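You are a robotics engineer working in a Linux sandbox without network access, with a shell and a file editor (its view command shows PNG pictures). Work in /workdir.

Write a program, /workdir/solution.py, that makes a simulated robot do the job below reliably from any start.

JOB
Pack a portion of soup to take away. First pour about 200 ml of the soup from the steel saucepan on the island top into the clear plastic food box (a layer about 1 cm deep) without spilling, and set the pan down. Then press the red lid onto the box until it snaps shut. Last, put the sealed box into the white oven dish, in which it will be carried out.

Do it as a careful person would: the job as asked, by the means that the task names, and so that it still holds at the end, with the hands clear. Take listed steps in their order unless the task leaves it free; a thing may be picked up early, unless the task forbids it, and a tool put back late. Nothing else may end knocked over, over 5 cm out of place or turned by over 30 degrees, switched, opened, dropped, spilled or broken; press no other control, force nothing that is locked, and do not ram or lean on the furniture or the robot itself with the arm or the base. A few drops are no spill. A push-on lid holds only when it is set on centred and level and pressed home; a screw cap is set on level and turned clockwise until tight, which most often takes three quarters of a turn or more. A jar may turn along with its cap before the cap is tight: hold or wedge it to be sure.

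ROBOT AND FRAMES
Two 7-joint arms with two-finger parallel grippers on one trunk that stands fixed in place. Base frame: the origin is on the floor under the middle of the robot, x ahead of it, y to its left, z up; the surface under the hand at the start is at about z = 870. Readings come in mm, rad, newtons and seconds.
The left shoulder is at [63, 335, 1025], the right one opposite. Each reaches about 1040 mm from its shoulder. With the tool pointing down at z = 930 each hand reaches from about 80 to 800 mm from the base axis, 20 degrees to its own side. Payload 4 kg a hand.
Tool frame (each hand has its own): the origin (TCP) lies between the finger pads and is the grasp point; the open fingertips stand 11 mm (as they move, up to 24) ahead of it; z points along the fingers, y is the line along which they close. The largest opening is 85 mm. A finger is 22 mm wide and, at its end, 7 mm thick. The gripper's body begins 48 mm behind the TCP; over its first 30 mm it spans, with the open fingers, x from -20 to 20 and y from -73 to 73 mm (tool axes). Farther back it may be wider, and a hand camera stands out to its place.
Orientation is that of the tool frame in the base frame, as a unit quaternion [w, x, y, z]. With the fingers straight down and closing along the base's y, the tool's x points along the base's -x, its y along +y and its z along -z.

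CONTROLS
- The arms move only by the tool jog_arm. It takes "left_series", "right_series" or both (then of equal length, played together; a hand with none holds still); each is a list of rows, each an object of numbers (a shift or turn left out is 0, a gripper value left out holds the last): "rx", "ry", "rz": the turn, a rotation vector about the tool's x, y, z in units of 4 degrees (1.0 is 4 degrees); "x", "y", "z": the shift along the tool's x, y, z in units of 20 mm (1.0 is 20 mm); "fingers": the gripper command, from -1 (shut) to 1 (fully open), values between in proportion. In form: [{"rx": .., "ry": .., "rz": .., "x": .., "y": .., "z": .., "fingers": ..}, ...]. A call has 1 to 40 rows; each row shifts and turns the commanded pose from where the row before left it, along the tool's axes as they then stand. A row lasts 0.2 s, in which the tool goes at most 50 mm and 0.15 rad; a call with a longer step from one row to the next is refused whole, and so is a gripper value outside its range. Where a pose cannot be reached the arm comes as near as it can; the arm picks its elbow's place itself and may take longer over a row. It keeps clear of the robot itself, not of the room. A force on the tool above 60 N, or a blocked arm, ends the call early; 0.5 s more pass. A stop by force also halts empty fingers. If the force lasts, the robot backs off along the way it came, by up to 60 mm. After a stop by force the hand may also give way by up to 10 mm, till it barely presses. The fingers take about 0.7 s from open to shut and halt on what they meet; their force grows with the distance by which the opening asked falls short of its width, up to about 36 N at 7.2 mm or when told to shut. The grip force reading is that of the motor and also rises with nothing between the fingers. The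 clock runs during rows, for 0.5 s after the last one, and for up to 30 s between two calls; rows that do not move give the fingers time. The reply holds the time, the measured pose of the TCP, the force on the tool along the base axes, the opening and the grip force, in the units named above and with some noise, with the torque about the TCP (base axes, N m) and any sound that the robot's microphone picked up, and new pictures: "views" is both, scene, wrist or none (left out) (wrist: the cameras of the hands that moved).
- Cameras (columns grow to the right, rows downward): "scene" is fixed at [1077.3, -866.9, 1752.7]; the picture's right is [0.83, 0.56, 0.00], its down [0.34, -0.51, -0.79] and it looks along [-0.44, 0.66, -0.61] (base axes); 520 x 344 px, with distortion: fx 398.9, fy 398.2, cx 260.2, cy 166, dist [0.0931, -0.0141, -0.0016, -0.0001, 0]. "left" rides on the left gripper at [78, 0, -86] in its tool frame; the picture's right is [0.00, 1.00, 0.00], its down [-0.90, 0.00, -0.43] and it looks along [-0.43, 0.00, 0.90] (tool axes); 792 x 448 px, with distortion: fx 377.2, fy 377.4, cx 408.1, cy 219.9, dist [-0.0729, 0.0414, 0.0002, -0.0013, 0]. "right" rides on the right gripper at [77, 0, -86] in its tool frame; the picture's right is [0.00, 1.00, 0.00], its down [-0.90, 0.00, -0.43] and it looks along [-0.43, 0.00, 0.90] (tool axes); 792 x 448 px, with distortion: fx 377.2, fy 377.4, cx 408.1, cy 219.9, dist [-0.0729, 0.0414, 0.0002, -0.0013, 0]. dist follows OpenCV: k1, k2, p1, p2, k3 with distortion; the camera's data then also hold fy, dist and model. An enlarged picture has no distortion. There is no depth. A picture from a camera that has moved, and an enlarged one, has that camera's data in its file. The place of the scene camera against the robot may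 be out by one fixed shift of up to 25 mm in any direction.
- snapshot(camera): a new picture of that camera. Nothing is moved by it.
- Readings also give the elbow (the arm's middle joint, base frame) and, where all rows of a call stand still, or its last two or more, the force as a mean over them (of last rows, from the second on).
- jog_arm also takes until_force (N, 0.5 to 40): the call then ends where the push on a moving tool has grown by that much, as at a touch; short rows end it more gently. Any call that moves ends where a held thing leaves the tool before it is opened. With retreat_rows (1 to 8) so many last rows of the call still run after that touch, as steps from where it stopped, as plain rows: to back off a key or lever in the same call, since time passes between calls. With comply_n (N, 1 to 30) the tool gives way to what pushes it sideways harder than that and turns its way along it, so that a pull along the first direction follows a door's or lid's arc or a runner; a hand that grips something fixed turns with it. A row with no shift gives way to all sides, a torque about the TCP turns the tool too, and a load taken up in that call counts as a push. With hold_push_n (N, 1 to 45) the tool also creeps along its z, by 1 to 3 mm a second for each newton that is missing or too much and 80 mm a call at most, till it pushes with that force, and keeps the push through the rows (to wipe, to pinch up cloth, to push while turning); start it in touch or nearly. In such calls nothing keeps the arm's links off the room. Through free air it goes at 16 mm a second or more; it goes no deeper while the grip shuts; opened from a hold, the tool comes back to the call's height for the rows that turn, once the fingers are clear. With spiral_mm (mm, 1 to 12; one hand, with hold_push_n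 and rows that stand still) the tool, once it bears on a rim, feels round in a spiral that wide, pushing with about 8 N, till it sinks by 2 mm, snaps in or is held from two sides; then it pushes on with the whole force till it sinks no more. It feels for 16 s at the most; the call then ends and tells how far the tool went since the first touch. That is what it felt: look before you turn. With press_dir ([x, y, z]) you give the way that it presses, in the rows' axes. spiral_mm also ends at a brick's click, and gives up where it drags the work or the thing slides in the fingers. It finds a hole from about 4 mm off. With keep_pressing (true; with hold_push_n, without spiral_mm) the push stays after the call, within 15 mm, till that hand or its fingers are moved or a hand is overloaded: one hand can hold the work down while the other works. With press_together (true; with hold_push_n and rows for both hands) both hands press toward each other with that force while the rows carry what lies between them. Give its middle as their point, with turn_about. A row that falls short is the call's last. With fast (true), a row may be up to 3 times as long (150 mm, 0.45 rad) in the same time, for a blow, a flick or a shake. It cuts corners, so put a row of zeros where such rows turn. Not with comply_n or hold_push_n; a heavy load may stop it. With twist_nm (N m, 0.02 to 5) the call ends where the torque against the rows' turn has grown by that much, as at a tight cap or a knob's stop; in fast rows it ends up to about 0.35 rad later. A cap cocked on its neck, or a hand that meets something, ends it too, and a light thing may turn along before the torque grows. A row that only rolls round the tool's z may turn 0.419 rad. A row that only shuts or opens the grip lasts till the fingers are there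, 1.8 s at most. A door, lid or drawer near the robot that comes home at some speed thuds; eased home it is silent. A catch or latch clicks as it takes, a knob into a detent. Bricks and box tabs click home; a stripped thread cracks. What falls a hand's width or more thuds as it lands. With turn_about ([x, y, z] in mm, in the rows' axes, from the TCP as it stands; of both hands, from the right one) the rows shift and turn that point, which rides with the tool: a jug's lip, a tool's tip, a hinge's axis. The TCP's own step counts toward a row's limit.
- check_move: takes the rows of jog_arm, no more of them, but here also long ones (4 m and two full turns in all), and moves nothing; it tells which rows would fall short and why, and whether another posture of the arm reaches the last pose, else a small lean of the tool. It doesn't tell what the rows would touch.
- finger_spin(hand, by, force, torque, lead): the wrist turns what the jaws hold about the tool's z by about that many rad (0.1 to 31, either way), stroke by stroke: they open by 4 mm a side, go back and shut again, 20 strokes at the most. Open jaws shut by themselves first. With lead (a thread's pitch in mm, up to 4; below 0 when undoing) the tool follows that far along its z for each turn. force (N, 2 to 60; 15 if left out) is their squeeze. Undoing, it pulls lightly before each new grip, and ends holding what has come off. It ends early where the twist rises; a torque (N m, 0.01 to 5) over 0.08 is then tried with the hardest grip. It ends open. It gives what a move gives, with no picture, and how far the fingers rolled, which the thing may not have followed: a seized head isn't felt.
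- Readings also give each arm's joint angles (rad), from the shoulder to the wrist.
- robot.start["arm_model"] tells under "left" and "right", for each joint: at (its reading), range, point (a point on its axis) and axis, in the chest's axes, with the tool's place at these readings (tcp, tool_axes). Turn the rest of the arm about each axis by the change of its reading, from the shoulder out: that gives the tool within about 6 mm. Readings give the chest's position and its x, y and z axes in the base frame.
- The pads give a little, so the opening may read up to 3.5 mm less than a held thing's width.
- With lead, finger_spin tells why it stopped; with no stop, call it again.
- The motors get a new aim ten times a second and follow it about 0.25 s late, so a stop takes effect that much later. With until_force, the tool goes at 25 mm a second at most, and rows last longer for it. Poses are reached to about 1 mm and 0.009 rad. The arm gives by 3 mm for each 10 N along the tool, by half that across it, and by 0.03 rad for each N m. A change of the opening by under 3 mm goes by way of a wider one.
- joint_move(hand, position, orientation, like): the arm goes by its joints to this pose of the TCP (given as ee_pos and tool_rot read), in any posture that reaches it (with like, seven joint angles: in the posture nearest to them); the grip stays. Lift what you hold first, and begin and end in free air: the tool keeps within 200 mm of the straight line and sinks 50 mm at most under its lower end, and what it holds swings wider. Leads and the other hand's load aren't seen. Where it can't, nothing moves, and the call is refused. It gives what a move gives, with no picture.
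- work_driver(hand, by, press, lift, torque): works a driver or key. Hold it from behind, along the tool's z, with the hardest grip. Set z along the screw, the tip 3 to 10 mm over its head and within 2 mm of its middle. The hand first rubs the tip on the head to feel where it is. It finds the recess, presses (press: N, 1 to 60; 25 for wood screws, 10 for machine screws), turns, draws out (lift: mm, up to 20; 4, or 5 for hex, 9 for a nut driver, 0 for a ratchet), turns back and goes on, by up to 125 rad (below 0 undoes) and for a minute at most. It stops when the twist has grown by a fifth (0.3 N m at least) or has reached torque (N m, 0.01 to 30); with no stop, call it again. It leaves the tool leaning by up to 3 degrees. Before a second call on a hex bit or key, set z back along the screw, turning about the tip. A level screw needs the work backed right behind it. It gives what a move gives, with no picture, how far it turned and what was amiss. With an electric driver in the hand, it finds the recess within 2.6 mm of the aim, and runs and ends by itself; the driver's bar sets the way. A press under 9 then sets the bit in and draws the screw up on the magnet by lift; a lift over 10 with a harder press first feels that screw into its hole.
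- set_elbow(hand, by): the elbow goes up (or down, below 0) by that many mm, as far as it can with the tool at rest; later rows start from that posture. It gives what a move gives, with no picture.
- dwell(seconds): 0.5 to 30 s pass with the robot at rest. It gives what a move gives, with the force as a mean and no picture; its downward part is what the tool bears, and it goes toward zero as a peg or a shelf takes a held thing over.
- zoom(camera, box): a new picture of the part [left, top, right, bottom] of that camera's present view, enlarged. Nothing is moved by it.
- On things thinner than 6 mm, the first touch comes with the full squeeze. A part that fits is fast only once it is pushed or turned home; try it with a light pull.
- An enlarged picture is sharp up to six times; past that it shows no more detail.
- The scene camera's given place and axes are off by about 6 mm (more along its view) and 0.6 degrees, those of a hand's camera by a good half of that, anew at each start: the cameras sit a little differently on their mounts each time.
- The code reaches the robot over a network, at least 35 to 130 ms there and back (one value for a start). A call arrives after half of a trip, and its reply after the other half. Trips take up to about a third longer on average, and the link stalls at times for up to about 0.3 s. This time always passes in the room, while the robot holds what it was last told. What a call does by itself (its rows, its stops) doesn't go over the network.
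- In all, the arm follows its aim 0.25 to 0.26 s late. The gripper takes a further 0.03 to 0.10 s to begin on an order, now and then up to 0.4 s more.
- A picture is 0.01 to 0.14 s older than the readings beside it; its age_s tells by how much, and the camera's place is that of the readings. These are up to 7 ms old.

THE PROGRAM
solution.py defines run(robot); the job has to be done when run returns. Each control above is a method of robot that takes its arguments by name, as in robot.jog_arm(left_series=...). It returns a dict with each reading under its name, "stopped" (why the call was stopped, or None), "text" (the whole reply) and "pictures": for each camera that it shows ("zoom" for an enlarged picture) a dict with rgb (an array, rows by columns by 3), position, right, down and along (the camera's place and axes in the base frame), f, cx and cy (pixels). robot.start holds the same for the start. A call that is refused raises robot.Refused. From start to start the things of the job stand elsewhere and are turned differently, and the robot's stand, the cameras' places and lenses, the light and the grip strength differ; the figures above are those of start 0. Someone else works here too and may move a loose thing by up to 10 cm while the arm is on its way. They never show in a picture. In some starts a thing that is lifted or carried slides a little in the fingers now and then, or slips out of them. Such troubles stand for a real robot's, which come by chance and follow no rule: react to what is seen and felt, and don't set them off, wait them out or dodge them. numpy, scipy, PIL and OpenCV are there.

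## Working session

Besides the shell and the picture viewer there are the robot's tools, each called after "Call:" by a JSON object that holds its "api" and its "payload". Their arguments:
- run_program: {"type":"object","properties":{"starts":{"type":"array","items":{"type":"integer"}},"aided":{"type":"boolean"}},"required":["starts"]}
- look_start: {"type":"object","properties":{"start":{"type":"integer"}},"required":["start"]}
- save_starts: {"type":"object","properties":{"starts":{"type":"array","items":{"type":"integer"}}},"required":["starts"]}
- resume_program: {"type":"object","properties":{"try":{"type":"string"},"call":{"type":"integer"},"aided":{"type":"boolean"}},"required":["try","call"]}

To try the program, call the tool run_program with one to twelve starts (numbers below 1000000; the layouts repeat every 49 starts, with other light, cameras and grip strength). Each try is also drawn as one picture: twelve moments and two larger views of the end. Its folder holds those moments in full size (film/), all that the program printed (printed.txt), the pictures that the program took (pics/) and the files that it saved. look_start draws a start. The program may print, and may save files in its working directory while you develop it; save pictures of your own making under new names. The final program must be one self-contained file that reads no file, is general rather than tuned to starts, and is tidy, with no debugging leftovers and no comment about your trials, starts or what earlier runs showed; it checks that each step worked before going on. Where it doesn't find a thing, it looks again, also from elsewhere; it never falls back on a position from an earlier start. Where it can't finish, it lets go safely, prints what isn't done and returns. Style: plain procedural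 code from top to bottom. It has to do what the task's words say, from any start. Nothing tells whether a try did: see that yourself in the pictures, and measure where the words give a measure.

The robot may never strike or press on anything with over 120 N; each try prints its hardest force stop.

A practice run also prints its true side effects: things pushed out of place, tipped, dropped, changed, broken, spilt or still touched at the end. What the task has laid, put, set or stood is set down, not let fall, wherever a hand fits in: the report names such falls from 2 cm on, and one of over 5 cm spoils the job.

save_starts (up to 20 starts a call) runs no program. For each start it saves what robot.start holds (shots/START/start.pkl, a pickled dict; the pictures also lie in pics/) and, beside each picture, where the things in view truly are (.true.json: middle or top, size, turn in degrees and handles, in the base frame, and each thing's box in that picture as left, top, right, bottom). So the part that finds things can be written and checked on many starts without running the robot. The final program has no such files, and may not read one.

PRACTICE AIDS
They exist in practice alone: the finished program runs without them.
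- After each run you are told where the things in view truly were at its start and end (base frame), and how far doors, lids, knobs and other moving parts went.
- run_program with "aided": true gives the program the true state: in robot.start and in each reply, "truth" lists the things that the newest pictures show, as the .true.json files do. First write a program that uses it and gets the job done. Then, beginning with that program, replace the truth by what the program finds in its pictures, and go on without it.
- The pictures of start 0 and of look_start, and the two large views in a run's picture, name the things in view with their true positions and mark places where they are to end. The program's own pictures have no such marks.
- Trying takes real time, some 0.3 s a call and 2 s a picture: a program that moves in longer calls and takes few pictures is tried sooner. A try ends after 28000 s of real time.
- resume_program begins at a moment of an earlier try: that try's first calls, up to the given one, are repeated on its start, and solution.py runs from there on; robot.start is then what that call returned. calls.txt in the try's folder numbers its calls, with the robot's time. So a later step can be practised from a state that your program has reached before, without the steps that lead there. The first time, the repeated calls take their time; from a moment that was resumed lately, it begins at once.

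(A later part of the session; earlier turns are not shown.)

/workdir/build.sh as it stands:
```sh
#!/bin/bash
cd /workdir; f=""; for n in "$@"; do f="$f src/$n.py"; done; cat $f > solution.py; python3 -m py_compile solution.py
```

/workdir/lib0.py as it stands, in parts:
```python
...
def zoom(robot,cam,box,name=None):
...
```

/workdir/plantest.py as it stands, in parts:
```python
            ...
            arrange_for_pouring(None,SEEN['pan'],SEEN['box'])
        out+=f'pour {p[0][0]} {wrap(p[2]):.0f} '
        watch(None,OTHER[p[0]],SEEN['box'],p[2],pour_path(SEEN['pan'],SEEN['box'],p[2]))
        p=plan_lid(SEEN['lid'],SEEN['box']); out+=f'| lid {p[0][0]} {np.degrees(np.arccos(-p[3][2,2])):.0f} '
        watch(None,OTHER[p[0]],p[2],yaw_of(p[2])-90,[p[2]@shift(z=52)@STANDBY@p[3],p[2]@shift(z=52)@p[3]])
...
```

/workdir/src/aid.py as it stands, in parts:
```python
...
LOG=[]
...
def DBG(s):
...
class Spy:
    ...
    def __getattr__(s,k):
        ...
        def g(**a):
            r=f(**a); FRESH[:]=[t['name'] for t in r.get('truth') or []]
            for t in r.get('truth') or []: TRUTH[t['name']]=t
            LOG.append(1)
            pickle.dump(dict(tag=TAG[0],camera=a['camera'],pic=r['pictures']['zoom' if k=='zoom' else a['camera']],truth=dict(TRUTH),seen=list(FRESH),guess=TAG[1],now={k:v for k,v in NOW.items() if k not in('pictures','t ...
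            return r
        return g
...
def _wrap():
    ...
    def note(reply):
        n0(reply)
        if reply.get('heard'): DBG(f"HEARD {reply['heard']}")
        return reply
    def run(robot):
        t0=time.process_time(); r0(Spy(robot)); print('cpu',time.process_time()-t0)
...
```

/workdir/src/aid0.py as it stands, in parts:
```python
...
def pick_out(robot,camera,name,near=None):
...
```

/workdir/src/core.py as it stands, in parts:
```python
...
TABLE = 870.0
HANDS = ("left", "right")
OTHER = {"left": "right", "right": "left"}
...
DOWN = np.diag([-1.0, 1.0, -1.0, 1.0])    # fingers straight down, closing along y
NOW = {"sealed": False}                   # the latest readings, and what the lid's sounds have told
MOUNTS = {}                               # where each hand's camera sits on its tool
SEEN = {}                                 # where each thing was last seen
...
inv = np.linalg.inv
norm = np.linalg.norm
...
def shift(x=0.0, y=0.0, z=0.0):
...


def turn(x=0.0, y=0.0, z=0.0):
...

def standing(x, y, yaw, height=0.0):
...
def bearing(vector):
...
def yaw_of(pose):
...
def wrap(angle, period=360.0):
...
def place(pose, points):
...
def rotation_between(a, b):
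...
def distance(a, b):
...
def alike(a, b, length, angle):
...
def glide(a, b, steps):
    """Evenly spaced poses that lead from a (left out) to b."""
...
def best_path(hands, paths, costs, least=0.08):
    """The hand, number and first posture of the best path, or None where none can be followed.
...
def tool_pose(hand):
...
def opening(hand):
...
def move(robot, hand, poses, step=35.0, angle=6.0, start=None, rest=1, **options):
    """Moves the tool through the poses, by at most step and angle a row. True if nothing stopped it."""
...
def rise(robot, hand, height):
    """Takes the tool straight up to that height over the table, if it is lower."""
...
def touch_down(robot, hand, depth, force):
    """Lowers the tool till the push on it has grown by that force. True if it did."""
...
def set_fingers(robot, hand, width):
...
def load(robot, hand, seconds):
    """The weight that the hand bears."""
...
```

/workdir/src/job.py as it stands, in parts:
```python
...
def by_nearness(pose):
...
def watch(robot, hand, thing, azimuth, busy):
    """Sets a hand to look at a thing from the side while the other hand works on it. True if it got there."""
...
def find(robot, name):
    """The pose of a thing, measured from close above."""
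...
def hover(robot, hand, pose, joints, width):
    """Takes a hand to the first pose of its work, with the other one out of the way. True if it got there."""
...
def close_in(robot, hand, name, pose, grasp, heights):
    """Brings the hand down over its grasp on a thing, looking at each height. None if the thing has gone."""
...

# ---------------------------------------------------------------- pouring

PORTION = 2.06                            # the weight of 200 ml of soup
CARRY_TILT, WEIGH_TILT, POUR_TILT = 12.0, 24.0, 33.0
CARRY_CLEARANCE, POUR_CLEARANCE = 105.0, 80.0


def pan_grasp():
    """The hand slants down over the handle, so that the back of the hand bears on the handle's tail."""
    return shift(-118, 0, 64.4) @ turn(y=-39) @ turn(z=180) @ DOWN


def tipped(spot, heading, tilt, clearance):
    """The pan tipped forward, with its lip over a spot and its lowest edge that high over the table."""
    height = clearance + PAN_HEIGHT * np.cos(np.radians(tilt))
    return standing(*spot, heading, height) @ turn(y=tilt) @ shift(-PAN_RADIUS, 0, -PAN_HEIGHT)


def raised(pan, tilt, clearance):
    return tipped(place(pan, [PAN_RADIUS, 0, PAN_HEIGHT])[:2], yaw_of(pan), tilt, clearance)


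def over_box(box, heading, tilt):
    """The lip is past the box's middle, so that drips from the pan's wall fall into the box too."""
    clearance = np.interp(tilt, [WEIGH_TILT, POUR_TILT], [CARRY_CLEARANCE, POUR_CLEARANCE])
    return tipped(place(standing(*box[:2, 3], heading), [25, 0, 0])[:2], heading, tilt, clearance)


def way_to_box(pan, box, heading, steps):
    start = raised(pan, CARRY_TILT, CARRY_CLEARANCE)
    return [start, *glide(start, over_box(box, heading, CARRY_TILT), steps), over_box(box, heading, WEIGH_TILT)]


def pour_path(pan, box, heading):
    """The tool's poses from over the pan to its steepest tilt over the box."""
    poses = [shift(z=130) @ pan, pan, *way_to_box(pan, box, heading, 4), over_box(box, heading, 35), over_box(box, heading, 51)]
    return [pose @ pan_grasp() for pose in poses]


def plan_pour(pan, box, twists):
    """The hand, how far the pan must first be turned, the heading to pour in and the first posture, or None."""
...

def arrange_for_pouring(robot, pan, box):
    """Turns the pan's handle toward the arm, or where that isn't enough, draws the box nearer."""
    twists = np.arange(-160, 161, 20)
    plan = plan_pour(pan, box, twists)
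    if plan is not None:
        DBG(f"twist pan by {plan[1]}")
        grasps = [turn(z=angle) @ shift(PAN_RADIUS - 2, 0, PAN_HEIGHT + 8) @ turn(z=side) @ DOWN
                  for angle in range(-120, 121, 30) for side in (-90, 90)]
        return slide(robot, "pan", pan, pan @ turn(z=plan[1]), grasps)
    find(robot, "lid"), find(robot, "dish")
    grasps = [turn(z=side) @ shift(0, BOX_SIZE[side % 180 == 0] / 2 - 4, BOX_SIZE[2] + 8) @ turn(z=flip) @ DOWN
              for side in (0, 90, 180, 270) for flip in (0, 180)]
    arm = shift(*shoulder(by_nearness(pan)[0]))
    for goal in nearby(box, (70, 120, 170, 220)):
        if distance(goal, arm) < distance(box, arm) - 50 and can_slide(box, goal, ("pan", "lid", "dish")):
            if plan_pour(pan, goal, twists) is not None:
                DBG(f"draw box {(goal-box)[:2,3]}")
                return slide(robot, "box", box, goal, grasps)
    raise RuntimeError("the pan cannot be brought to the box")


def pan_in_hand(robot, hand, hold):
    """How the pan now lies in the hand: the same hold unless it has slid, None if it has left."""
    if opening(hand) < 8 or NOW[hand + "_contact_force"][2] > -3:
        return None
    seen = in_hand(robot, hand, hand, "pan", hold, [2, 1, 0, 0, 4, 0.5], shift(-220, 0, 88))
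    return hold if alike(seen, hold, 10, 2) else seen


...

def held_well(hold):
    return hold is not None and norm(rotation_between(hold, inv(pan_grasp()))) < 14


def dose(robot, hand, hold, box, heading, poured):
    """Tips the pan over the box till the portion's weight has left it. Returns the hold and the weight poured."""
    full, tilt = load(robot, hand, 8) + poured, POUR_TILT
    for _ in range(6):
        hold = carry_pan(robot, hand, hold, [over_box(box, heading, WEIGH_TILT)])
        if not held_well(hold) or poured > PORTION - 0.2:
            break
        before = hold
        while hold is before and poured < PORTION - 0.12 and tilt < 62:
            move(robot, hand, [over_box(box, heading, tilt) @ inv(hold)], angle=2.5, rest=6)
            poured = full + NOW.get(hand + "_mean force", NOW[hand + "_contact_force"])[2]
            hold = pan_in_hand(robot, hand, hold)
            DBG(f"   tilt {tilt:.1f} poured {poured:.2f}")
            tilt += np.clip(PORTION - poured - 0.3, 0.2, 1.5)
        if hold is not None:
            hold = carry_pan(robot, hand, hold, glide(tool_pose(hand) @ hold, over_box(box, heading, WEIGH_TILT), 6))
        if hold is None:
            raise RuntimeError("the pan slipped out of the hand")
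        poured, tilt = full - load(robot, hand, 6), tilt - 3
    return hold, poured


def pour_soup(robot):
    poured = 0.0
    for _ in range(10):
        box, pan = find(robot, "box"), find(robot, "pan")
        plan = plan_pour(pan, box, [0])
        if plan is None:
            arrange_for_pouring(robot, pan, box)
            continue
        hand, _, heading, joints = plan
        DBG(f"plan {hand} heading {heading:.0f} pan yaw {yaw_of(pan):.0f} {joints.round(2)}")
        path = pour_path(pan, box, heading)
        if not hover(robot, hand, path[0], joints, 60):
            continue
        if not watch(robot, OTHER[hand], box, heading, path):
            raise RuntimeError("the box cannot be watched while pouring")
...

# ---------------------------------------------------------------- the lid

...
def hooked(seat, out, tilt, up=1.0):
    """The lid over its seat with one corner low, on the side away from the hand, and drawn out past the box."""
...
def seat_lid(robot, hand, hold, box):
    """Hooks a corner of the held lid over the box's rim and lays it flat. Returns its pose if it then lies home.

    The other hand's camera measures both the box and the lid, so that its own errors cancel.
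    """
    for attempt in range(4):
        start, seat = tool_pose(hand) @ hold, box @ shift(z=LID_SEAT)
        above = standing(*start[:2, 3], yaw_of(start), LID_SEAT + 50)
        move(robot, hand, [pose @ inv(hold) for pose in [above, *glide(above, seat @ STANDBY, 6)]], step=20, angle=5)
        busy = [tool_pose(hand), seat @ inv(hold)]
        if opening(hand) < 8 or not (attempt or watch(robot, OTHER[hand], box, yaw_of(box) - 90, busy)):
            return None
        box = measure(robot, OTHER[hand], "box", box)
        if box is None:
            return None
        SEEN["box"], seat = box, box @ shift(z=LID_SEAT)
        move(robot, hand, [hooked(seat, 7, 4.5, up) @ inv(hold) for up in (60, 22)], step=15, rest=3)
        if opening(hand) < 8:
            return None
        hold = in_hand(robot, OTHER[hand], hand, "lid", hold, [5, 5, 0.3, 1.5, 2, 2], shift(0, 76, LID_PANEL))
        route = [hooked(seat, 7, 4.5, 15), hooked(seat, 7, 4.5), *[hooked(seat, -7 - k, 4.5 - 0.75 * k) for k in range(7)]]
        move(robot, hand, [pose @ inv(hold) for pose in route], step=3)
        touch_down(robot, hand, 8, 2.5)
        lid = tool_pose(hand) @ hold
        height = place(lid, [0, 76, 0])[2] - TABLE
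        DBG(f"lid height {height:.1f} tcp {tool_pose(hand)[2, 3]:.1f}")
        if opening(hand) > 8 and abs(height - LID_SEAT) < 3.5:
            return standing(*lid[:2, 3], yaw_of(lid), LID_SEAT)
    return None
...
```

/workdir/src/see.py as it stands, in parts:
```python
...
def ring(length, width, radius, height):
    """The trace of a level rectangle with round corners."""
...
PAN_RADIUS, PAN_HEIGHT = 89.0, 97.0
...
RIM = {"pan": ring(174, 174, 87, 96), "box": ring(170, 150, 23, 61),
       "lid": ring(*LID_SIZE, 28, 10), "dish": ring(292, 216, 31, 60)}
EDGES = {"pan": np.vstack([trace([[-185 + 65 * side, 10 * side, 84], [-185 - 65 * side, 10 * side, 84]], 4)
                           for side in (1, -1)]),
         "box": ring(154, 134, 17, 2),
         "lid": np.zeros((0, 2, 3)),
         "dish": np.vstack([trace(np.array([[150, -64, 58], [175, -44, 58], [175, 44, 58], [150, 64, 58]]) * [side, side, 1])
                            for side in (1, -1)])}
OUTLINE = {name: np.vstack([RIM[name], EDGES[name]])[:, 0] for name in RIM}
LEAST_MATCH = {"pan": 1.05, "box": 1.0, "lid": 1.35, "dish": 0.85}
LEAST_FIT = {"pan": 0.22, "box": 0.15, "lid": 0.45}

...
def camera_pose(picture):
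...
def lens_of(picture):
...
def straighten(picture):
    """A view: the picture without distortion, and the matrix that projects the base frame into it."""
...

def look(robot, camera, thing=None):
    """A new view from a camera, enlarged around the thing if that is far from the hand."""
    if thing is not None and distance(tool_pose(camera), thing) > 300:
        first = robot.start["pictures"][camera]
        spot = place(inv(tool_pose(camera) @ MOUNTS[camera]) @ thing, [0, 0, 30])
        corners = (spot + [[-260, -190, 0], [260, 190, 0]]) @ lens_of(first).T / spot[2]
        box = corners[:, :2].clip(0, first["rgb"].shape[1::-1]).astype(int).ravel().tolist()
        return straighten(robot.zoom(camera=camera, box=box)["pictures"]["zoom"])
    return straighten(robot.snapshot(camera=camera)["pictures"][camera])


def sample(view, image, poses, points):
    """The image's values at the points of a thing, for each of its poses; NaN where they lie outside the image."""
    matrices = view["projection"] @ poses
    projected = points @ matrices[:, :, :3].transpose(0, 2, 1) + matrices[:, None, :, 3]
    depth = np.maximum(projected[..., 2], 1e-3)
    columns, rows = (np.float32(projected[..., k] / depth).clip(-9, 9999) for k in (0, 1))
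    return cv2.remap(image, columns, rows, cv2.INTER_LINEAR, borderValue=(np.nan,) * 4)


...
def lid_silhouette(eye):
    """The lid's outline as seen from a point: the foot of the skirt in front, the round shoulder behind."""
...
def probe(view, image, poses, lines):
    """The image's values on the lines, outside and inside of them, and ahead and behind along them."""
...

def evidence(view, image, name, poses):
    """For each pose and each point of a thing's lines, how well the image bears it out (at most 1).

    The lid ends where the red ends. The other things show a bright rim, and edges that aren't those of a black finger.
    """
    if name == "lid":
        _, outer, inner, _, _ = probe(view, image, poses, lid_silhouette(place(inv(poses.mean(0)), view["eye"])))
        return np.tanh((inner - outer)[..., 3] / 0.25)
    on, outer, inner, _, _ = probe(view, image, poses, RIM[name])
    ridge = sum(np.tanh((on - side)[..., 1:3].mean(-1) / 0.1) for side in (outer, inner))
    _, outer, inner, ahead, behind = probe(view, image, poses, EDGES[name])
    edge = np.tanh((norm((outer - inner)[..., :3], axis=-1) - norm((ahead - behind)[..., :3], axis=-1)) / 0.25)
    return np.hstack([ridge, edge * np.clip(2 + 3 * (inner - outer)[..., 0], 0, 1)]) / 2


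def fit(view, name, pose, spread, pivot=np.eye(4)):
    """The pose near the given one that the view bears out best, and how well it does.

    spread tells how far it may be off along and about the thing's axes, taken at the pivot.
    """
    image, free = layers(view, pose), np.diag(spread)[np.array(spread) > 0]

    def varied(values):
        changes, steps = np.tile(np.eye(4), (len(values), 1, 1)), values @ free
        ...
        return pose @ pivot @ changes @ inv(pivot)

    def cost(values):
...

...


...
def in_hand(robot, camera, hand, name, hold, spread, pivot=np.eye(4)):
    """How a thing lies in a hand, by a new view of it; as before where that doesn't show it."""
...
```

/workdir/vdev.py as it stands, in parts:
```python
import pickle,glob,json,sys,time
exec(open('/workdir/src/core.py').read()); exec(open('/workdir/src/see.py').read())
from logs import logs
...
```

```bash
cd /workdir; python3 - <<'EOF'
import re
s=open('src/see.py').read()
s=s.replace('''OUTLINE = {name''','''SOUP_LINE = ring(166, 166, 83, 85)        # up to here the pan's wall mirrors the red soup
OUTLINE = {name''')
s=s.replace('''LEAST_MATCH = {"pan": 1.05,''','''LEAST_MATCH = {"pan": 1.1,''').replace('''LEAST_FIT = {"pan": 0.22,''','''LEAST_FIT = {"pan": 0.25,''')
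old=s[s.index('def look('):s.index('def sample(')]
new='''def look(robot, camera, thing=None):
    """A new view from a camera, enlarged around the thing if that is far away."""
    first = robot.start["pictures"][camera]
    pose = tool_pose(camera) @ MOUNTS[camera] if camera in HANDS else camera_pose(first)
    if thing is not None and distance(pose, thing) > 400:
        spot = place(inv(pose) @ thing, [0, 0, 30])
        corners = (spot + [[-260, -190, 0], [260, 190, 0]]) @ lens_of(first).T / spot[2]
        box = corners[:, :2].clip(0, first["rgb"].shape[1::-1]).astype(int)
        if (box[1] - box[0]).min() > 40:
            return straighten(robot.zoom(camera=camera, box=box.ravel().tolist())["pictures"]["zoom"])
    return straighten(robot.snapshot(camera=camera)["pictures"][camera])


'''
s=s.replace(old,new)
old=s[s.index('def evidence('):s.index('def fit(')]
new='''def red_edge(view, image, poses, lines, contrast):
    _, outer, inner, _, _ = probe(view, image, poses, lines)
    return np.tanh((inner - outer)[..., 3] / contrast)


def evidence(view, image, name, poses):
    """For each pose and each point of a thing's lines, how well the image bears it out (at most 1).

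    The lid and the soup end where the red ends. Pan, box and dish show a bright rim, and edges that
    aren't those of a black finger.
    """
    if name == "lid":
        return red_edge(view, image, poses, lid_silhouette(place(inv(poses.mean(0)), view["eye"])), 0.25)
    on, outer, inner, _, _ = probe(view, image, poses, RIM[name])
    ridge = sum(np.tanh((on - side)[..., 1:3].mean(-1) / 0.1) for side in (outer, inner))
    _, outer, inner, ahead, behind = probe(view, image, poses, EDGES[name])
    edge = np.tanh((norm((outer - inner)[..., :3], axis=-1) - norm((ahead - behind)[..., :3], axis=-1)) / 0.25)
    support = np.hstack([ridge, edge * np.clip(2 + 3 * (inner - outer)[..., 0], 0, 1)]) / 2
    return np.hstack([support, red_edge(view, image, poses, SOUP_LINE, 0.14)]) if name == "pan" else support


'''
s=s.replace(old,new)
open('src/see.py','w').write(s)

j=open('src/job.py').read()
a=j.index('# ---------------------------------------------------------------- pouring'); b=j.index('# ---------------------------------------------------------------- the lid')
arr=j[j.index('def arrange_for_pouring'):j.index('def pan_in_hand')]
new='''# ---------------------------------------------------------------- pouring

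PORTION = 2.06                            # the weight of 200 ml of soup
ENOUGH = 0.9 * PORTION
CARRY_TILT, WEIGH_TILT, POUR_TILT = 12.0, 24.0, 33.0
TURN_CLEARANCE, CARRY_CLEARANCE, POUR_CLEARANCE = 30.0, 105.0, 80.0


def pan_grasp():
    """The hand slants down over the handle, so that the back of the hand bears on the handle's tail."""
    return shift(-118, 0, 64.4) @ turn(y=-39) @ turn(z=180) @ DOWN


def tipped(stand, tilt, clearance):
    """The pan tipped forward from where it stands, about its front edge, with that edge so high over the table."""
    return stand @ shift(PAN_RADIUS, 0, clearance) @ turn(y=tilt) @ shift(-PAN_RADIUS)


def how_tipped(pan):
    """The stand, tilt and clearance that give this pose of the pan."""
    x, y, z = place(pan, [PAN_RADIUS, 0, 0])
    return standing(x, y, yaw_of(pan)) @ shift(-PAN_RADIUS), -np.degrees(np.arcsin(pan[2, 0])), z - TABLE


def over_box(box, heading, tilt):
    """The lip is past the box's middle, so that drips from the pan's wall fall into the box too."""
    stand = standing(*box[:2, 3], heading) @ shift(25 - PAN_RADIUS - PAN_HEIGHT * np.sin(np.radians(tilt)))
    return tipped(stand, tilt, np.interp(tilt, [WEIGH_TILT, POUR_TILT], [CARRY_CLEARANCE, POUR_CLEARANCE]))


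def way_to_box(pan, swivel, box, heading, steps):
    """The two legs of the pan's way: it swivels low over its place, then it rises and goes over the box."""
    turning = [tipped(pan @ turn(z=angle), CARRY_TILT, TURN_CLEARANCE) for angle in np.linspace(0, swivel, steps)]
    start = tipped(pan @ turn(z=swivel), CARRY_TILT, CARRY_CLEARANCE)
    return turning, [start, *glide(start, over_box(box, heading, CARRY_TILT), steps), over_box(box, heading, WEIGH_TILT)]


def pour_path(pan, swivel, box, heading):
    """The tool's poses from over the pan to its steepest tilt over the box, and back."""
    turning, carrying = way_to_box(pan, swivel, box, heading, 3)
    back = glide(carrying[-1], tipped(pan @ turn(z=swivel), WEIGH_TILT, CARRY_CLEARANCE), 2)
    poses = [shift(z=130) @ pan, pan, *turning[1:], *carrying, over_box(box, heading, 51), *back]
    return [pose @ pan_grasp() for pose in poses]


def plan_pour(pan, box, twists):
    """The hand, how far the pan must first be turned on the table, its swivel, the heading and the first posture."""
    options, paths, costs = [], [], []
    for twist in twists:
        for swerve in np.arange(-140, 141, 20):
            for swivel in (swerve, swerve / 2, 0) if len(twists) == 1 else (swerve / 2,):
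                heading = yaw_of(pan) + twist + swerve
                options.append((twist, swivel, heading))
                paths.append(pour_path(pan @ turn(z=twist), swivel, box, heading))
                sideways = abs(wrap(heading - bearing(box[:3, 3] - pan[:3, 3])))
                costs.append((abs(twist) + abs(swivel) / 2 + abs(swerve - swivel) + sideways) / 500)
    for hand in by_nearness(pan):
        found = best_path([hand], paths, costs, 0.08 if len(twists) == 1 else 0.15)
        if found is not None:
            return hand, *options[found[1]], found[2]
    return None


'''+arr+'''def held_well(hold):
    return hold is not None and norm(rotation_between(hold, inv(pan_grasp()))) < 13.5


def carry_pan(robot, hand, hold, poses, step=15.0):
    """Carries the pan through the poses, making up for a little sliding. Returns the hold, or None if the pan has left."""
    for _ in range(3):
        move(robot, hand, [pose @ inv(hold) for pose in poses], step=step, angle=3, rest=2)
        if opening(hand) < 8:
            return None
        before, poses = hold, poses[-1:]
        hold = in_hand(robot, hand, hand, "pan", hold, [3, 2, 0, 0, 6, 0.5], shift(-220, 0, 88))
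        if alike(hold, before, 12, 2.5) or not held_well(hold):
            break
    return hold


def lift_pan(robot, hand, pan):
    """Grips the handle and lifts. Returns how the pan lies in the hand, or None."""
    grasp = pan @ pan_grasp()
    move(robot, hand, [shift(z=16) @ grasp], step=20)
    if not touch_down(robot, hand, 32, 2) or tool_pose(hand)[2, 3] > grasp[2, 3] + 9:
        return None
    DBG(f"pan touched at {tool_pose(hand)[2, 3] - grasp[2, 3]:.1f}")
    if not 12 < set_fingers(robot, hand, 0) < 32:
        return None
    hold = in_hand(robot, hand, hand, "pan", inv(tool_pose(hand)) @ pan, [3, 4, 3, 0, 0, 0])
    return carry_pan(robot, hand, hold, [tipped(pan, CARRY_TILT, TURN_CLEARANCE)], step=7)


def set_pan_down(robot, hand, hold, home):
    """Brings the pan back to its place, stands it on its front edge and only then lets the handle down."""
    stand, tilt, clearance = how_tipped(tool_pose(hand) @ hold)
    if distance(stand, home) > 70:
        way = [tipped(spot, min(tilt, 30), max(clearance, POUR_CLEARANCE)) for spot in [stand, *glide(stand, home, 8)]]
        hold = carry_pan(robot, hand, hold, way)
        if hold is None:
            return
        stand, tilt, _ = how_tipped(tool_pose(hand) @ hold)
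    move(robot, hand, [tipped(stand, angle, 0) @ inv(hold) for angle in np.linspace(tilt, 4, 5)], step=8, angle=2)
    weight = load(robot, hand, 1)
    DBG(f"pan low, load {weight:.1f}")
    if weight > 2.5:
        touch_down(robot, hand, 70, weight - 1)


def dose(robot, hand, hold, box, heading, poured):
    """Tips the pan over the box till the portion's weight has left it. Returns the hold and the weight poured."""
    full, tilt = load(robot, hand, 7) + poured, POUR_TILT
    for _ in range(3):
        while poured < PORTION - 0.1 and tilt < 60:
            tilt += np.clip(1.3 * (PORTION - poured - 0.15), 0.4, 2)
            move(robot, hand, [over_box(box, heading, tilt) @ inv(hold)], angle=2.5, rest=6)
            poured = full + NOW.get(hand + "_mean force", NOW[hand + "_contact_force"])[2]
            DBG(f"   tilt {tilt:.1f} poured {poured:.2f} w {opening(hand)}")
        hold = carry_pan(robot, hand, hold, glide(tool_pose(hand) @ hold, over_box(box, heading, WEIGH_TILT), 6))
        if hold is None:
            raise RuntimeError("the pan slipped out of the hand")
        poured, tilt = full - load(robot, hand, 5), tilt - 1
        if poured > ENOUGH or not held_well(hold):
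            break
    return hold, poured


'''
j=j[:a]+new+j[j.index('def pour_soup'):]
open('src/job.py','w').write(j)
EOF
python3 - <<'EOF'
import pickle,numpy as np
for i in (0,2,3,4,12,16,21,25):
    s=pickle.load(open(f'/workdir/shots/{i}/start.pkl','rb'))
    print(i,s['chest position'],[np.round(s['arm_model'][h]['point'][1]) for h in('left','right')],s['pictures']['scene']['position'])
EOF
```

```text
0 [0.0, 0.0, 1024.8] [array([ 63., 335.,   0.]), array([  57., -334.,    0.])] [1077.3 -866.9 1752.7]
2 [0.1, -0.1, 1024.8] [array([ 63., 334.,   0.]), array([  65., -330.,    0.])] [1210.2 -621.1 1749.6]
3 [-0.0, -0.1, 1024.9] [array([ 62., 335.,   0.]), array([  60., -335.,    0.])] [1200.3 -507.8 1906.9]
4 [-0.2, 0.1, 1024.8] [array([ 60., 335.,   0.]), array([  56., -334.,    0.])] [1331.8  442.6 1636.4]
12 [-0.1, 0.0, 1025.0] [array([ 59., 335.,   0.]), array([  62., -335.,    0.])] [1258.8 -635.4 1658.5]
16 [0.0, 0.0, 1024.7] [array([ 62., 335.,   0.]), array([  64., -334.,    0.])] [1225.7  803.9 1857.7]
21 [-0.0, 0.1, 1024.8] [array([ 64., 334.,   0.]), array([  65., -327.,    0.])] [ 885.4 -851.4 1909.4]
25 [-0.0, -0.1, 1024.9] [array([ 63., 334.,   0.]), array([  65., -328.,    0.])] [1427.7 -462.7 1710.8]
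```

```bash
cd /workdir; python3 - <<'EOF'
j=open('src/job.py').read()
a=j.index('def set_pan_down'); b=j.index('# ---------------------------------------------------------------- the lid')
new='''def hang_clear(robot, hand, hold):
    """Raises a pan that has slid just enough to clear the box and keep its soup, for a level pan pulls hardest."""
    stand, tilt, clearance = how_tipped(tool_pose(hand) @ hold)
    return carry_pan(robot, hand, hold, [tipped(stand, min(tilt, POUR_TILT), max(clearance, POUR_CLEARANCE))], step=4)


def set_pan_down(robot, hand, hold, home):
    """Brings the pan back to its place, stands it on its front edge and only then lets the handle down."""
    stand, tilt, clearance = how_tipped(tool_pose(hand) @ hold)
    if distance(stand, home) > 70:
        way = [tipped(spot, min(tilt, POUR_TILT), max(clearance, POUR_CLEARANCE)) for spot in [stand, *glide(stand, home, 8)]]
        hold = carry_pan(robot, hand, hold, way, step=15 if held_well(hold) else 10)
        if hold is None:
            return
        stand, tilt, _ = how_tipped(tool_pose(hand) @ hold)
    move(robot, hand, [tipped(stand, angle, 0) @ inv(hold) for angle in np.linspace(tilt, 4, 5)], step=8, angle=2)
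    SEEN["pan"], weight = stand, load(robot, hand, 1)
    DBG(f"pan low, load {weight:.1f}")
    if weight > 2.5:
        touch_down(robot, hand, 70, weight - 1)
        DBG(f"pan down {tool_pose(hand)[2, 3]:.1f} {NOW[hand + '_contact_force']}")


def dose(robot, hand, hold, box, heading, poured):
    """Tips the pan over the box till the portion's weight has left it. Returns the hold and the weight poured."""
    full, tilt = load(robot, hand, 7) + poured, POUR_TILT
    for _ in range(3):
        while poured < PORTION - 0.1 and tilt < 60:
            tilt += np.clip(1.3 * (PORTION - poured - 0.15), 0.4, 2)
            move(robot, hand, [over_box(box, heading, tilt) @ inv(hold)], angle=2.5, rest=6)
            poured = full + NOW.get(hand + "_mean force", NOW[hand + "_contact_force"])[2]
            DBG(f"   tilt {tilt:.1f} poured {poured:.2f} w {opening(hand)}")
        hold = carry_pan(robot, hand, hold, glide(tool_pose(hand) @ hold, over_box(box, heading, WEIGH_TILT), 6))
        if hold is not None and not held_well(hold):
            hold = hang_clear(robot, hand, hold)
        if hold is None:
            raise RuntimeError("the pan slipped out of the hand")
        poured, tilt = full - load(robot, hand, 5), tilt - 1
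        if poured > ENOUGH or not held_well(hold):
            break
    return hold, poured


def box_moved(robot, mark):
    """Whether the scene camera shows the box away from where it showed it before."""
    seen = None if mark is None else pick_out(look(robot, "scene", mark), "box", mark)
    DBG(f"scene box {None if seen is None else (inv(mark) @ seen)[:2, 3]}")
    return seen is not None and 20 < distance(seen, mark) < 130


def pour_soup(robot):
    poured, doubted = 0.0, None
    for _ in range(8):
        pan, box = find(robot, "pan"), find(robot, "box")
        plan = plan_pour(pan, box, [0])
        if plan is None:
            arrange_for_pouring(robot, pan, box)
            continue
        hand, _, swivel, heading, joints = plan
        DBG(f"plan {hand} heading {heading:.0f} pan yaw {yaw_of(pan):.0f} swivel {swivel} {joints.round(2)}")
        false_alarm = doubted is not None and distance(box, doubted) < 12
        mark = None if false_alarm else pick_out(look(robot, "scene", box), "box", box)
        DBG(f"scene mark {None if mark is None else (inv(box) @ mark)[:2, 3]}")
        if not hover(robot, hand, shift(z=130) @ pan @ pan_grasp(), joints, 60):
            continue
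        pan = close_in(robot, hand, "pan", pan, pan_grasp(), (130, 50))
        if pan is None:
            continue
        hold = lift_pan(robot, hand, pan)
        for leg in way_to_box(pan, swivel, box, heading, 8):
            if held_well(hold) and doubted is not box:
                hold = carry_pan(robot, hand, hold, leg)
                doubted = box if box_moved(robot, mark) else doubted
        if held_well(hold) and doubted is not box:
            hold, poured = dose(robot, hand, hold, box, heading, poured)
            DBG(f"dosed {poured:.2f}")
        if hold is not None:
            set_pan_down(robot, hand, hold, pan @ turn(z=swivel))
        set_fingers(robot, hand, 60)
        rise(robot, hand, 220)
        if poured > ENOUGH:
            return
    raise RuntimeError("the portion could not be poured")


'''
j=j[:a]+new+j[b:]
j=j.replace('''    for attempt in range(4):
        start, seat''','''    for attempt, out in enumerate((7, 10, 4, 12)):
        start, seat''')
j=j.replace("[hooked(seat, 7, 4.5, up) @","[hooked(seat, out, 4.5, up) @")
j=j.replace("[hooked(seat, 7, 4.5, 15), hooked(seat, 7, 4.5), *[hooked(seat, -7 - k, 4.5 - 0.75 * k) for k in range(7)]]","[hooked(seat, out, 4.5, up) for up in (15, 1)] + [hooked(seat, -7 - k, 4.5 - 0.75 * k) for k in range(7)]")
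open('src/job.py','w').write(j)

p=open('plantest.py').read()
p=p.replace('''        out+=f'pour {p[0][0]} {wrap(p[2]):.0f} '
        watch(None,OTHER[p[0]],SEEN['box'],p[2],pour_path(SEEN['pan'],SEEN['box'],p[2]))
''','''        out+=f"pour {p[0][0]} yaw {yaw_of(SEEN['pan']):.0f} +{p[2]:.0f} > {wrap(p[3]):.0f} (bearing {bearing(SEEN['box'][:3,3]-SEEN['pan'][:3,3]):.0f} {distance(SEEN['box'],SEEN['pan']):.0f}) "
        SEEN['pan']=SEEN['pan']@turn(z=p[2])
''')
open('plantest.py','w').write(p)

a=open('src/aid.py').read()
a=a.replace('''        if reply.get('heard'): DBG(f"HEARD {reply['heard']}")
''','''        if reply.get('heard'): DBG(f"HEARD {reply['heard']}")
        if NOW['time']>800: raise SystemError('time guard')
''')
a=a.replace('''            LOG.append(1)
''','''            LOG.append(1)
            if a['camera']=='scene' and k=='zoom': TAG[:]='scene box',SEEN.get('box')
''')
open('src/aid.py','w').write(a)
EOF
./build.sh core see job aid
export MALLOC_TRIM_THRESHOLD_=1000000000 MALLOC_MMAP_THRESHOLD_=1000000000 OMP_NUM_THREADS=1 OPENBLAS_NUM_THREADS=1
(timeout 560 python3 plantest.py a $(seq 0 24) > /tmp/p1.txt 2>&1 &  timeout 560 python3 plantest.py a $(seq 25 48) > /tmp/p2.txt 2>&1; wait); cat /tmp/p1.txt /tmp/p2.txt
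```

```text
0 pour r yaw 46 +40 > 86 (bearing 92 375) | lid l 0 right az -100 (45, 460) cost 0.32; arrange box [0. 0.] twist 75; l; | pack l -103>-39 A (1)
1 twist pan by -60; r; pour r yaw 55 +20 > 95 (bearing 111 324) | lid r 0 left az -75 (45, 460) cost 0.24; arrange box [0. 0.] twist 60; l; | pack l -136>-54 B (2)
2 pour r yaw -2 +60 > 58 (bearing 106 471) | lid r 0 left az 0 (45, 460) cost 0.00; | pack r 96>79 A (1)
3 draw box [-70.   0.]; l; pour r yaw -90 +0 > -30 (bearing 96 411) | lid l 0 right az 25 (45, 460) cost 0.04; arrange box [0. 0.] twist 45; r; | pack l -116>-18 B (2)
4 pour r yaw -86 +140 > 54 (bearing 142 339) | lid r 0 left az -75 (45, 460) cost 0.24; arrange box [0. 0.] twist 60; l; | pack l -130>-25 A (1)
5 twist pan by -40; r; pour r yaw 74 +10 > 94 (bearing 100 265) | lid l 0 right az -100 (45, 460) cost 0.32; arrange box [0. 0.] twist -75; r; | pack l -91>-61 A (2)
6 draw box [-60.6 -35. ]; r; twist pan by -140; r; pour r yaw 66 +20 > 106 (bearing 89 473) | lid l 0 right az 0 (45, 460) cost 0.00; | pack l -113>-6 B (2)
7 twist pan by -140; r; pour r yaw 47 +0 > 107 (bearing 99 605) | lid l 0 right az 100 (45, 460) cost 0.28; arrange box [0. 0.] twist -75; l; | pack l -95>-92 A (2)
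8 pour r yaw -18 +-20 > -38 (bearing 124 399) | lid r 0 left az 25 (45, 460) cost 0.04; | pack l -129>-15 A (1)
9 pour r yaw 44 +0 > 84 (bearing 106 366) | lid r 0 left az 50 (45, 460) cost 0.12; arrange box [0. 0.] twist 15; r; | pack l -130>13 A (2)
10 draw box [-35.  -60.6]; r; twist pan by -40; r; pour r yaw 86 +10 > 106 (bearing 93 318) | lid l 0 right az -75 (45, 460) cost 0.24; arrange box [0. 0.] twist 75; l; | pack l -116>6 B (3)
11 twist pan by -40; r; pour r yaw 78 +10 > 98 (bearing 91 305) | lid r 0 left az -75 (45, 460) cost 0.24; arrange box [0. 0.] twist -75; l; | pack l -89>-43 A (2)
12 draw box [-60.6 -35. ]; l; pour r yaw 71 +20 > 111 (bearing 103 356) | lid l 0 right az 50 (45, 460) cost 0.12; arrange box [0. 0.] twist 60; r; | pack l -108>-64 A (3)
13 pour r yaw -85 +140 > 55 (bearing 97 411) | lid l 0 right az 100 (45, 460) cost 0.28; arrange box [0. 0.] twist 75; l; | pack l -116>-1 B (1)
14 twist pan by -40; r; pour r yaw 104 +0 > 104 (bearing 67 320) | lid l 0 right az -75 (45, 460) cost 0.24; arrange box [0. 0.] twist -60; l; | pack l -84>-41 A (2)
15 pour r yaw 82 +0 > 82 (bearing 97 368) | lid r 0 left az 50 (45, 460) cost 0.12; arrange box [0. 0.] twist 60; r; | pack r 83>59 A (1)
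16 pour l yaw 24 +0 > 84 (bearing 165 353) | lid l 0 right az 50 (45, 460) cost 0.12; arrange box [0. 0.] twist 60; l; | pack l -82>22 B (1)
17 draw box [-70.   0.]; r; pour r yaw 97 +0 > 97 (bearing 104 330) | lid r 0 left az 0 (45, 460) cost 0.00; | pack l -83>-5 B (2)
18 pour r yaw -34 +50 > 66 (bearing 112 608) | lid l 0 right az 100 (45, 460) cost 0.28; arrange box [0. 0.] twist -60; l; | pack r 117>53 A (2)
19 pour r yaw 83 +20 > 103 (bearing 93 249) | lid l 0 right az 0 (45, 460) cost 0.00; | pack l -105>14 A (1)
20 pour r yaw 47 +0 > 107 (bearing 111 394) | lid l 0 right az -50 (45, 460) cost 0.16; arrange box [0. 0.] twist -45; l; | pack r 102>5 B (1)
21 draw box [-170.    0.]; r; pour r yaw 26 +0 > 86 (bearing 100 409) | lid r 0 left az 0 (45, 460) cost 0.00; | pack r 90>83 B (4)
22 draw box [-103.9  -60. ]; r; pour r yaw 25 +0 > 85 (bearing 112 365) | lid r 0 left az 75 (45, 460) cost 0.20; | pack l 5>28 B (3)
23 pour r yaw 74 +0 > 74 (bearing 90 244) | lid r 0 left az -25 (45, 460) cost 0.08; arrange box [0. 0.] twist -30; r; | pack l -90>-25 B (1)
24 pour r yaw -8 +60 > 112 (bearing 125 314) | lid r 0 left az -75 (45, 460) cost 0.24; arrange box [0. 0.] twist 75; r; | pack r 73>-8 B (1)
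25 twist pan by 60; r; pour r yaw -108 +40 > -68 (bearing 80 444) | lid r 0 left az 75 (45, 460) cost 0.20; arrange box [0. 0.] twist -60; r; | pack r -50>10 B (2)
26 twist pan by -80; r; pour r yaw 95 +0 > 95 (bearing 94 280) | lid l 0 right az 0 (45, 460) cost 0.00; | pack l -111>-34 A (1)
27 twist pan by -60; r; pour r yaw 92 +20 > 112 (bearing 97 406) | lid l 0 right az 50 (45, 460) cost 0.12; arrange box [0. 0.] twist -60; l; | pack r 119>32 A (2)
28 twist pan by 40; r; pour l yaw -109 +40 > -69 (bearing 75 350) | lid r 0 left az 75 (45, 460) cost 0.20; arrange box [0. 0.] twist 45; r; | pack l -102>-49 A (2)
29 pour r yaw -43 +100 > 57 (bearing 95 528) | lid l 0 right az -25 (45, 460) cost 0.08; | pack r 106>13 B (1)
30 twist pan by -40; r; pour r yaw 77 +20 > 97 (bearing 94 387) | lid l 0 right az 0 (45, 460) cost 0.00; | pack l -96>-26 A (1)
31 twist pan by -100; r; pour r yaw 61 +20 > 81 (bearing 82 473) | lid l 0 right az 0 (45, 460) cost 0.00; arrange box [0. 0.] twist 45; l; | pack r 78>10 B (2)
32 draw box [-70.   0.]; l; twist pan by -100; r; pour r yaw 83 +0 > 103 (bearing 103 295) | lid l 0 right az -125 (40, 620) cost 0.70; arrange box [0. 0.] twist 45; r; | pack l -113>8 B (3)
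33 draw box [-70.   0.]; l; twist pan by -80; r; pour r yaw 72 +20 > 92 (bearing 78 483) | lid r 0 left az 0 (45, 460) cost 0.00; | pack r 114>29 A (2)
34 draw box [-60.6 -35. ]; r; twist pan by -40; r; pour r yaw 47 +0 > 107 (bearing 98 526) | lid l 0 right az 50 (45, 460) cost 0.12; arrange box [0. 0.] twist -60; l; | pack r 105>77 B (4)
35 draw box [-70.   0.]; r; pour r yaw 2 +50 > 102 (bearing 112 395) | lid l 0 right az -100 (45, 460) cost 0.32; arrange box [0. 0.] twist 60; r; | pack l -110>-14 B (3)
36 twist pan by -20; r; pour r yaw 57 +0 > 117 (bearing 109 485) | lid r 0 left az 0 (45, 460) cost 0.00; | pack l -81>-29 A (1)
37 twist pan by 40; r; pour r yaw -94 +60 > -34 (bearing 87 376) | lid l 0 right az 0 (45, 460) cost 0.00; | pack l -114>-57 A (1)
38 twist pan by 160; r; pour l yaw -110 +20 > -90 (bearing 73 328) | lid l 0 right az 25 (45, 460) cost 0.04; arrange box [60.  0.] twist -60; l; | pack r -21>33 B (1)
39 twist pan by -80; r; pour r yaw 95 +0 > 95 (bearing 71 244) | lid l 0 right az 0 (45, 460) cost 0.00; | pack l -105>-21 B (1)
40 pour r yaw 71 +0 > 111 (bearing 116 502) | lid l 0 right az -25 (45, 460) cost 0.08; | pack r 134>15 B (1)
41 pour r yaw 62 +0 > 102 (bearing 115 324) | lid l 0 right az 0 (45, 460) cost 0.00; | pack l -95>-58 B (1)
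42 pour r yaw -16 +70 > 124 (bearing 123 426) | lid l 0 right az 100 (45, 460) cost 0.28; arrange box [0. 0.] twist -45; l; | pack r 122>51 A (1)
43 twist pan by -120; r; pour r yaw 81 +10 > 101 (bearing 91 420) | lid l 0 right az 0 (45, 460) cost 0.00; | pack l -125>-63 B (1)
44 pour r yaw -101 +0 > -41 (bearing 78 457) | lid l 0 right az 25 (45, 460) cost 0.04; arrange box [0. 0.] twist 30; r; | pack l -124>-12 A (1)
45 draw box [-110.  -190.5]; l; twist pan by -80; r; pour r yaw 32 +30 > 92 (bearing 109 462) | lid r 0 left az 50 (45, 460) cost 0.12; arrange box [0. 0.] twist 30; r; | pack r 83>34 B (4)
46 pour r yaw 9 +50 > 109 (bearing 121 328) | lid r 0 left az 0 (45, 460) cost 0.00; arrange box [0. 0.] twist 45; r; | pack l -131>16 A (1)
47 pour r yaw 58 +20 > 98 (bearing 114 271) | lid r 0 left az 25 (45, 460) cost 0.04; | pack l -106>-54 A (1)
48 twist pan by 120; r; pour r yaw -78 +40 > -38 (bearing 112 588) | lid r 0 left az -75 (45, 460) cost 0.24; arrange box [0. 0.] twist -60; l; | pack r 117>60 A (2)
```

```bash
cd /workdir
./build.sh core see job aid
```

```text
(no output)
```

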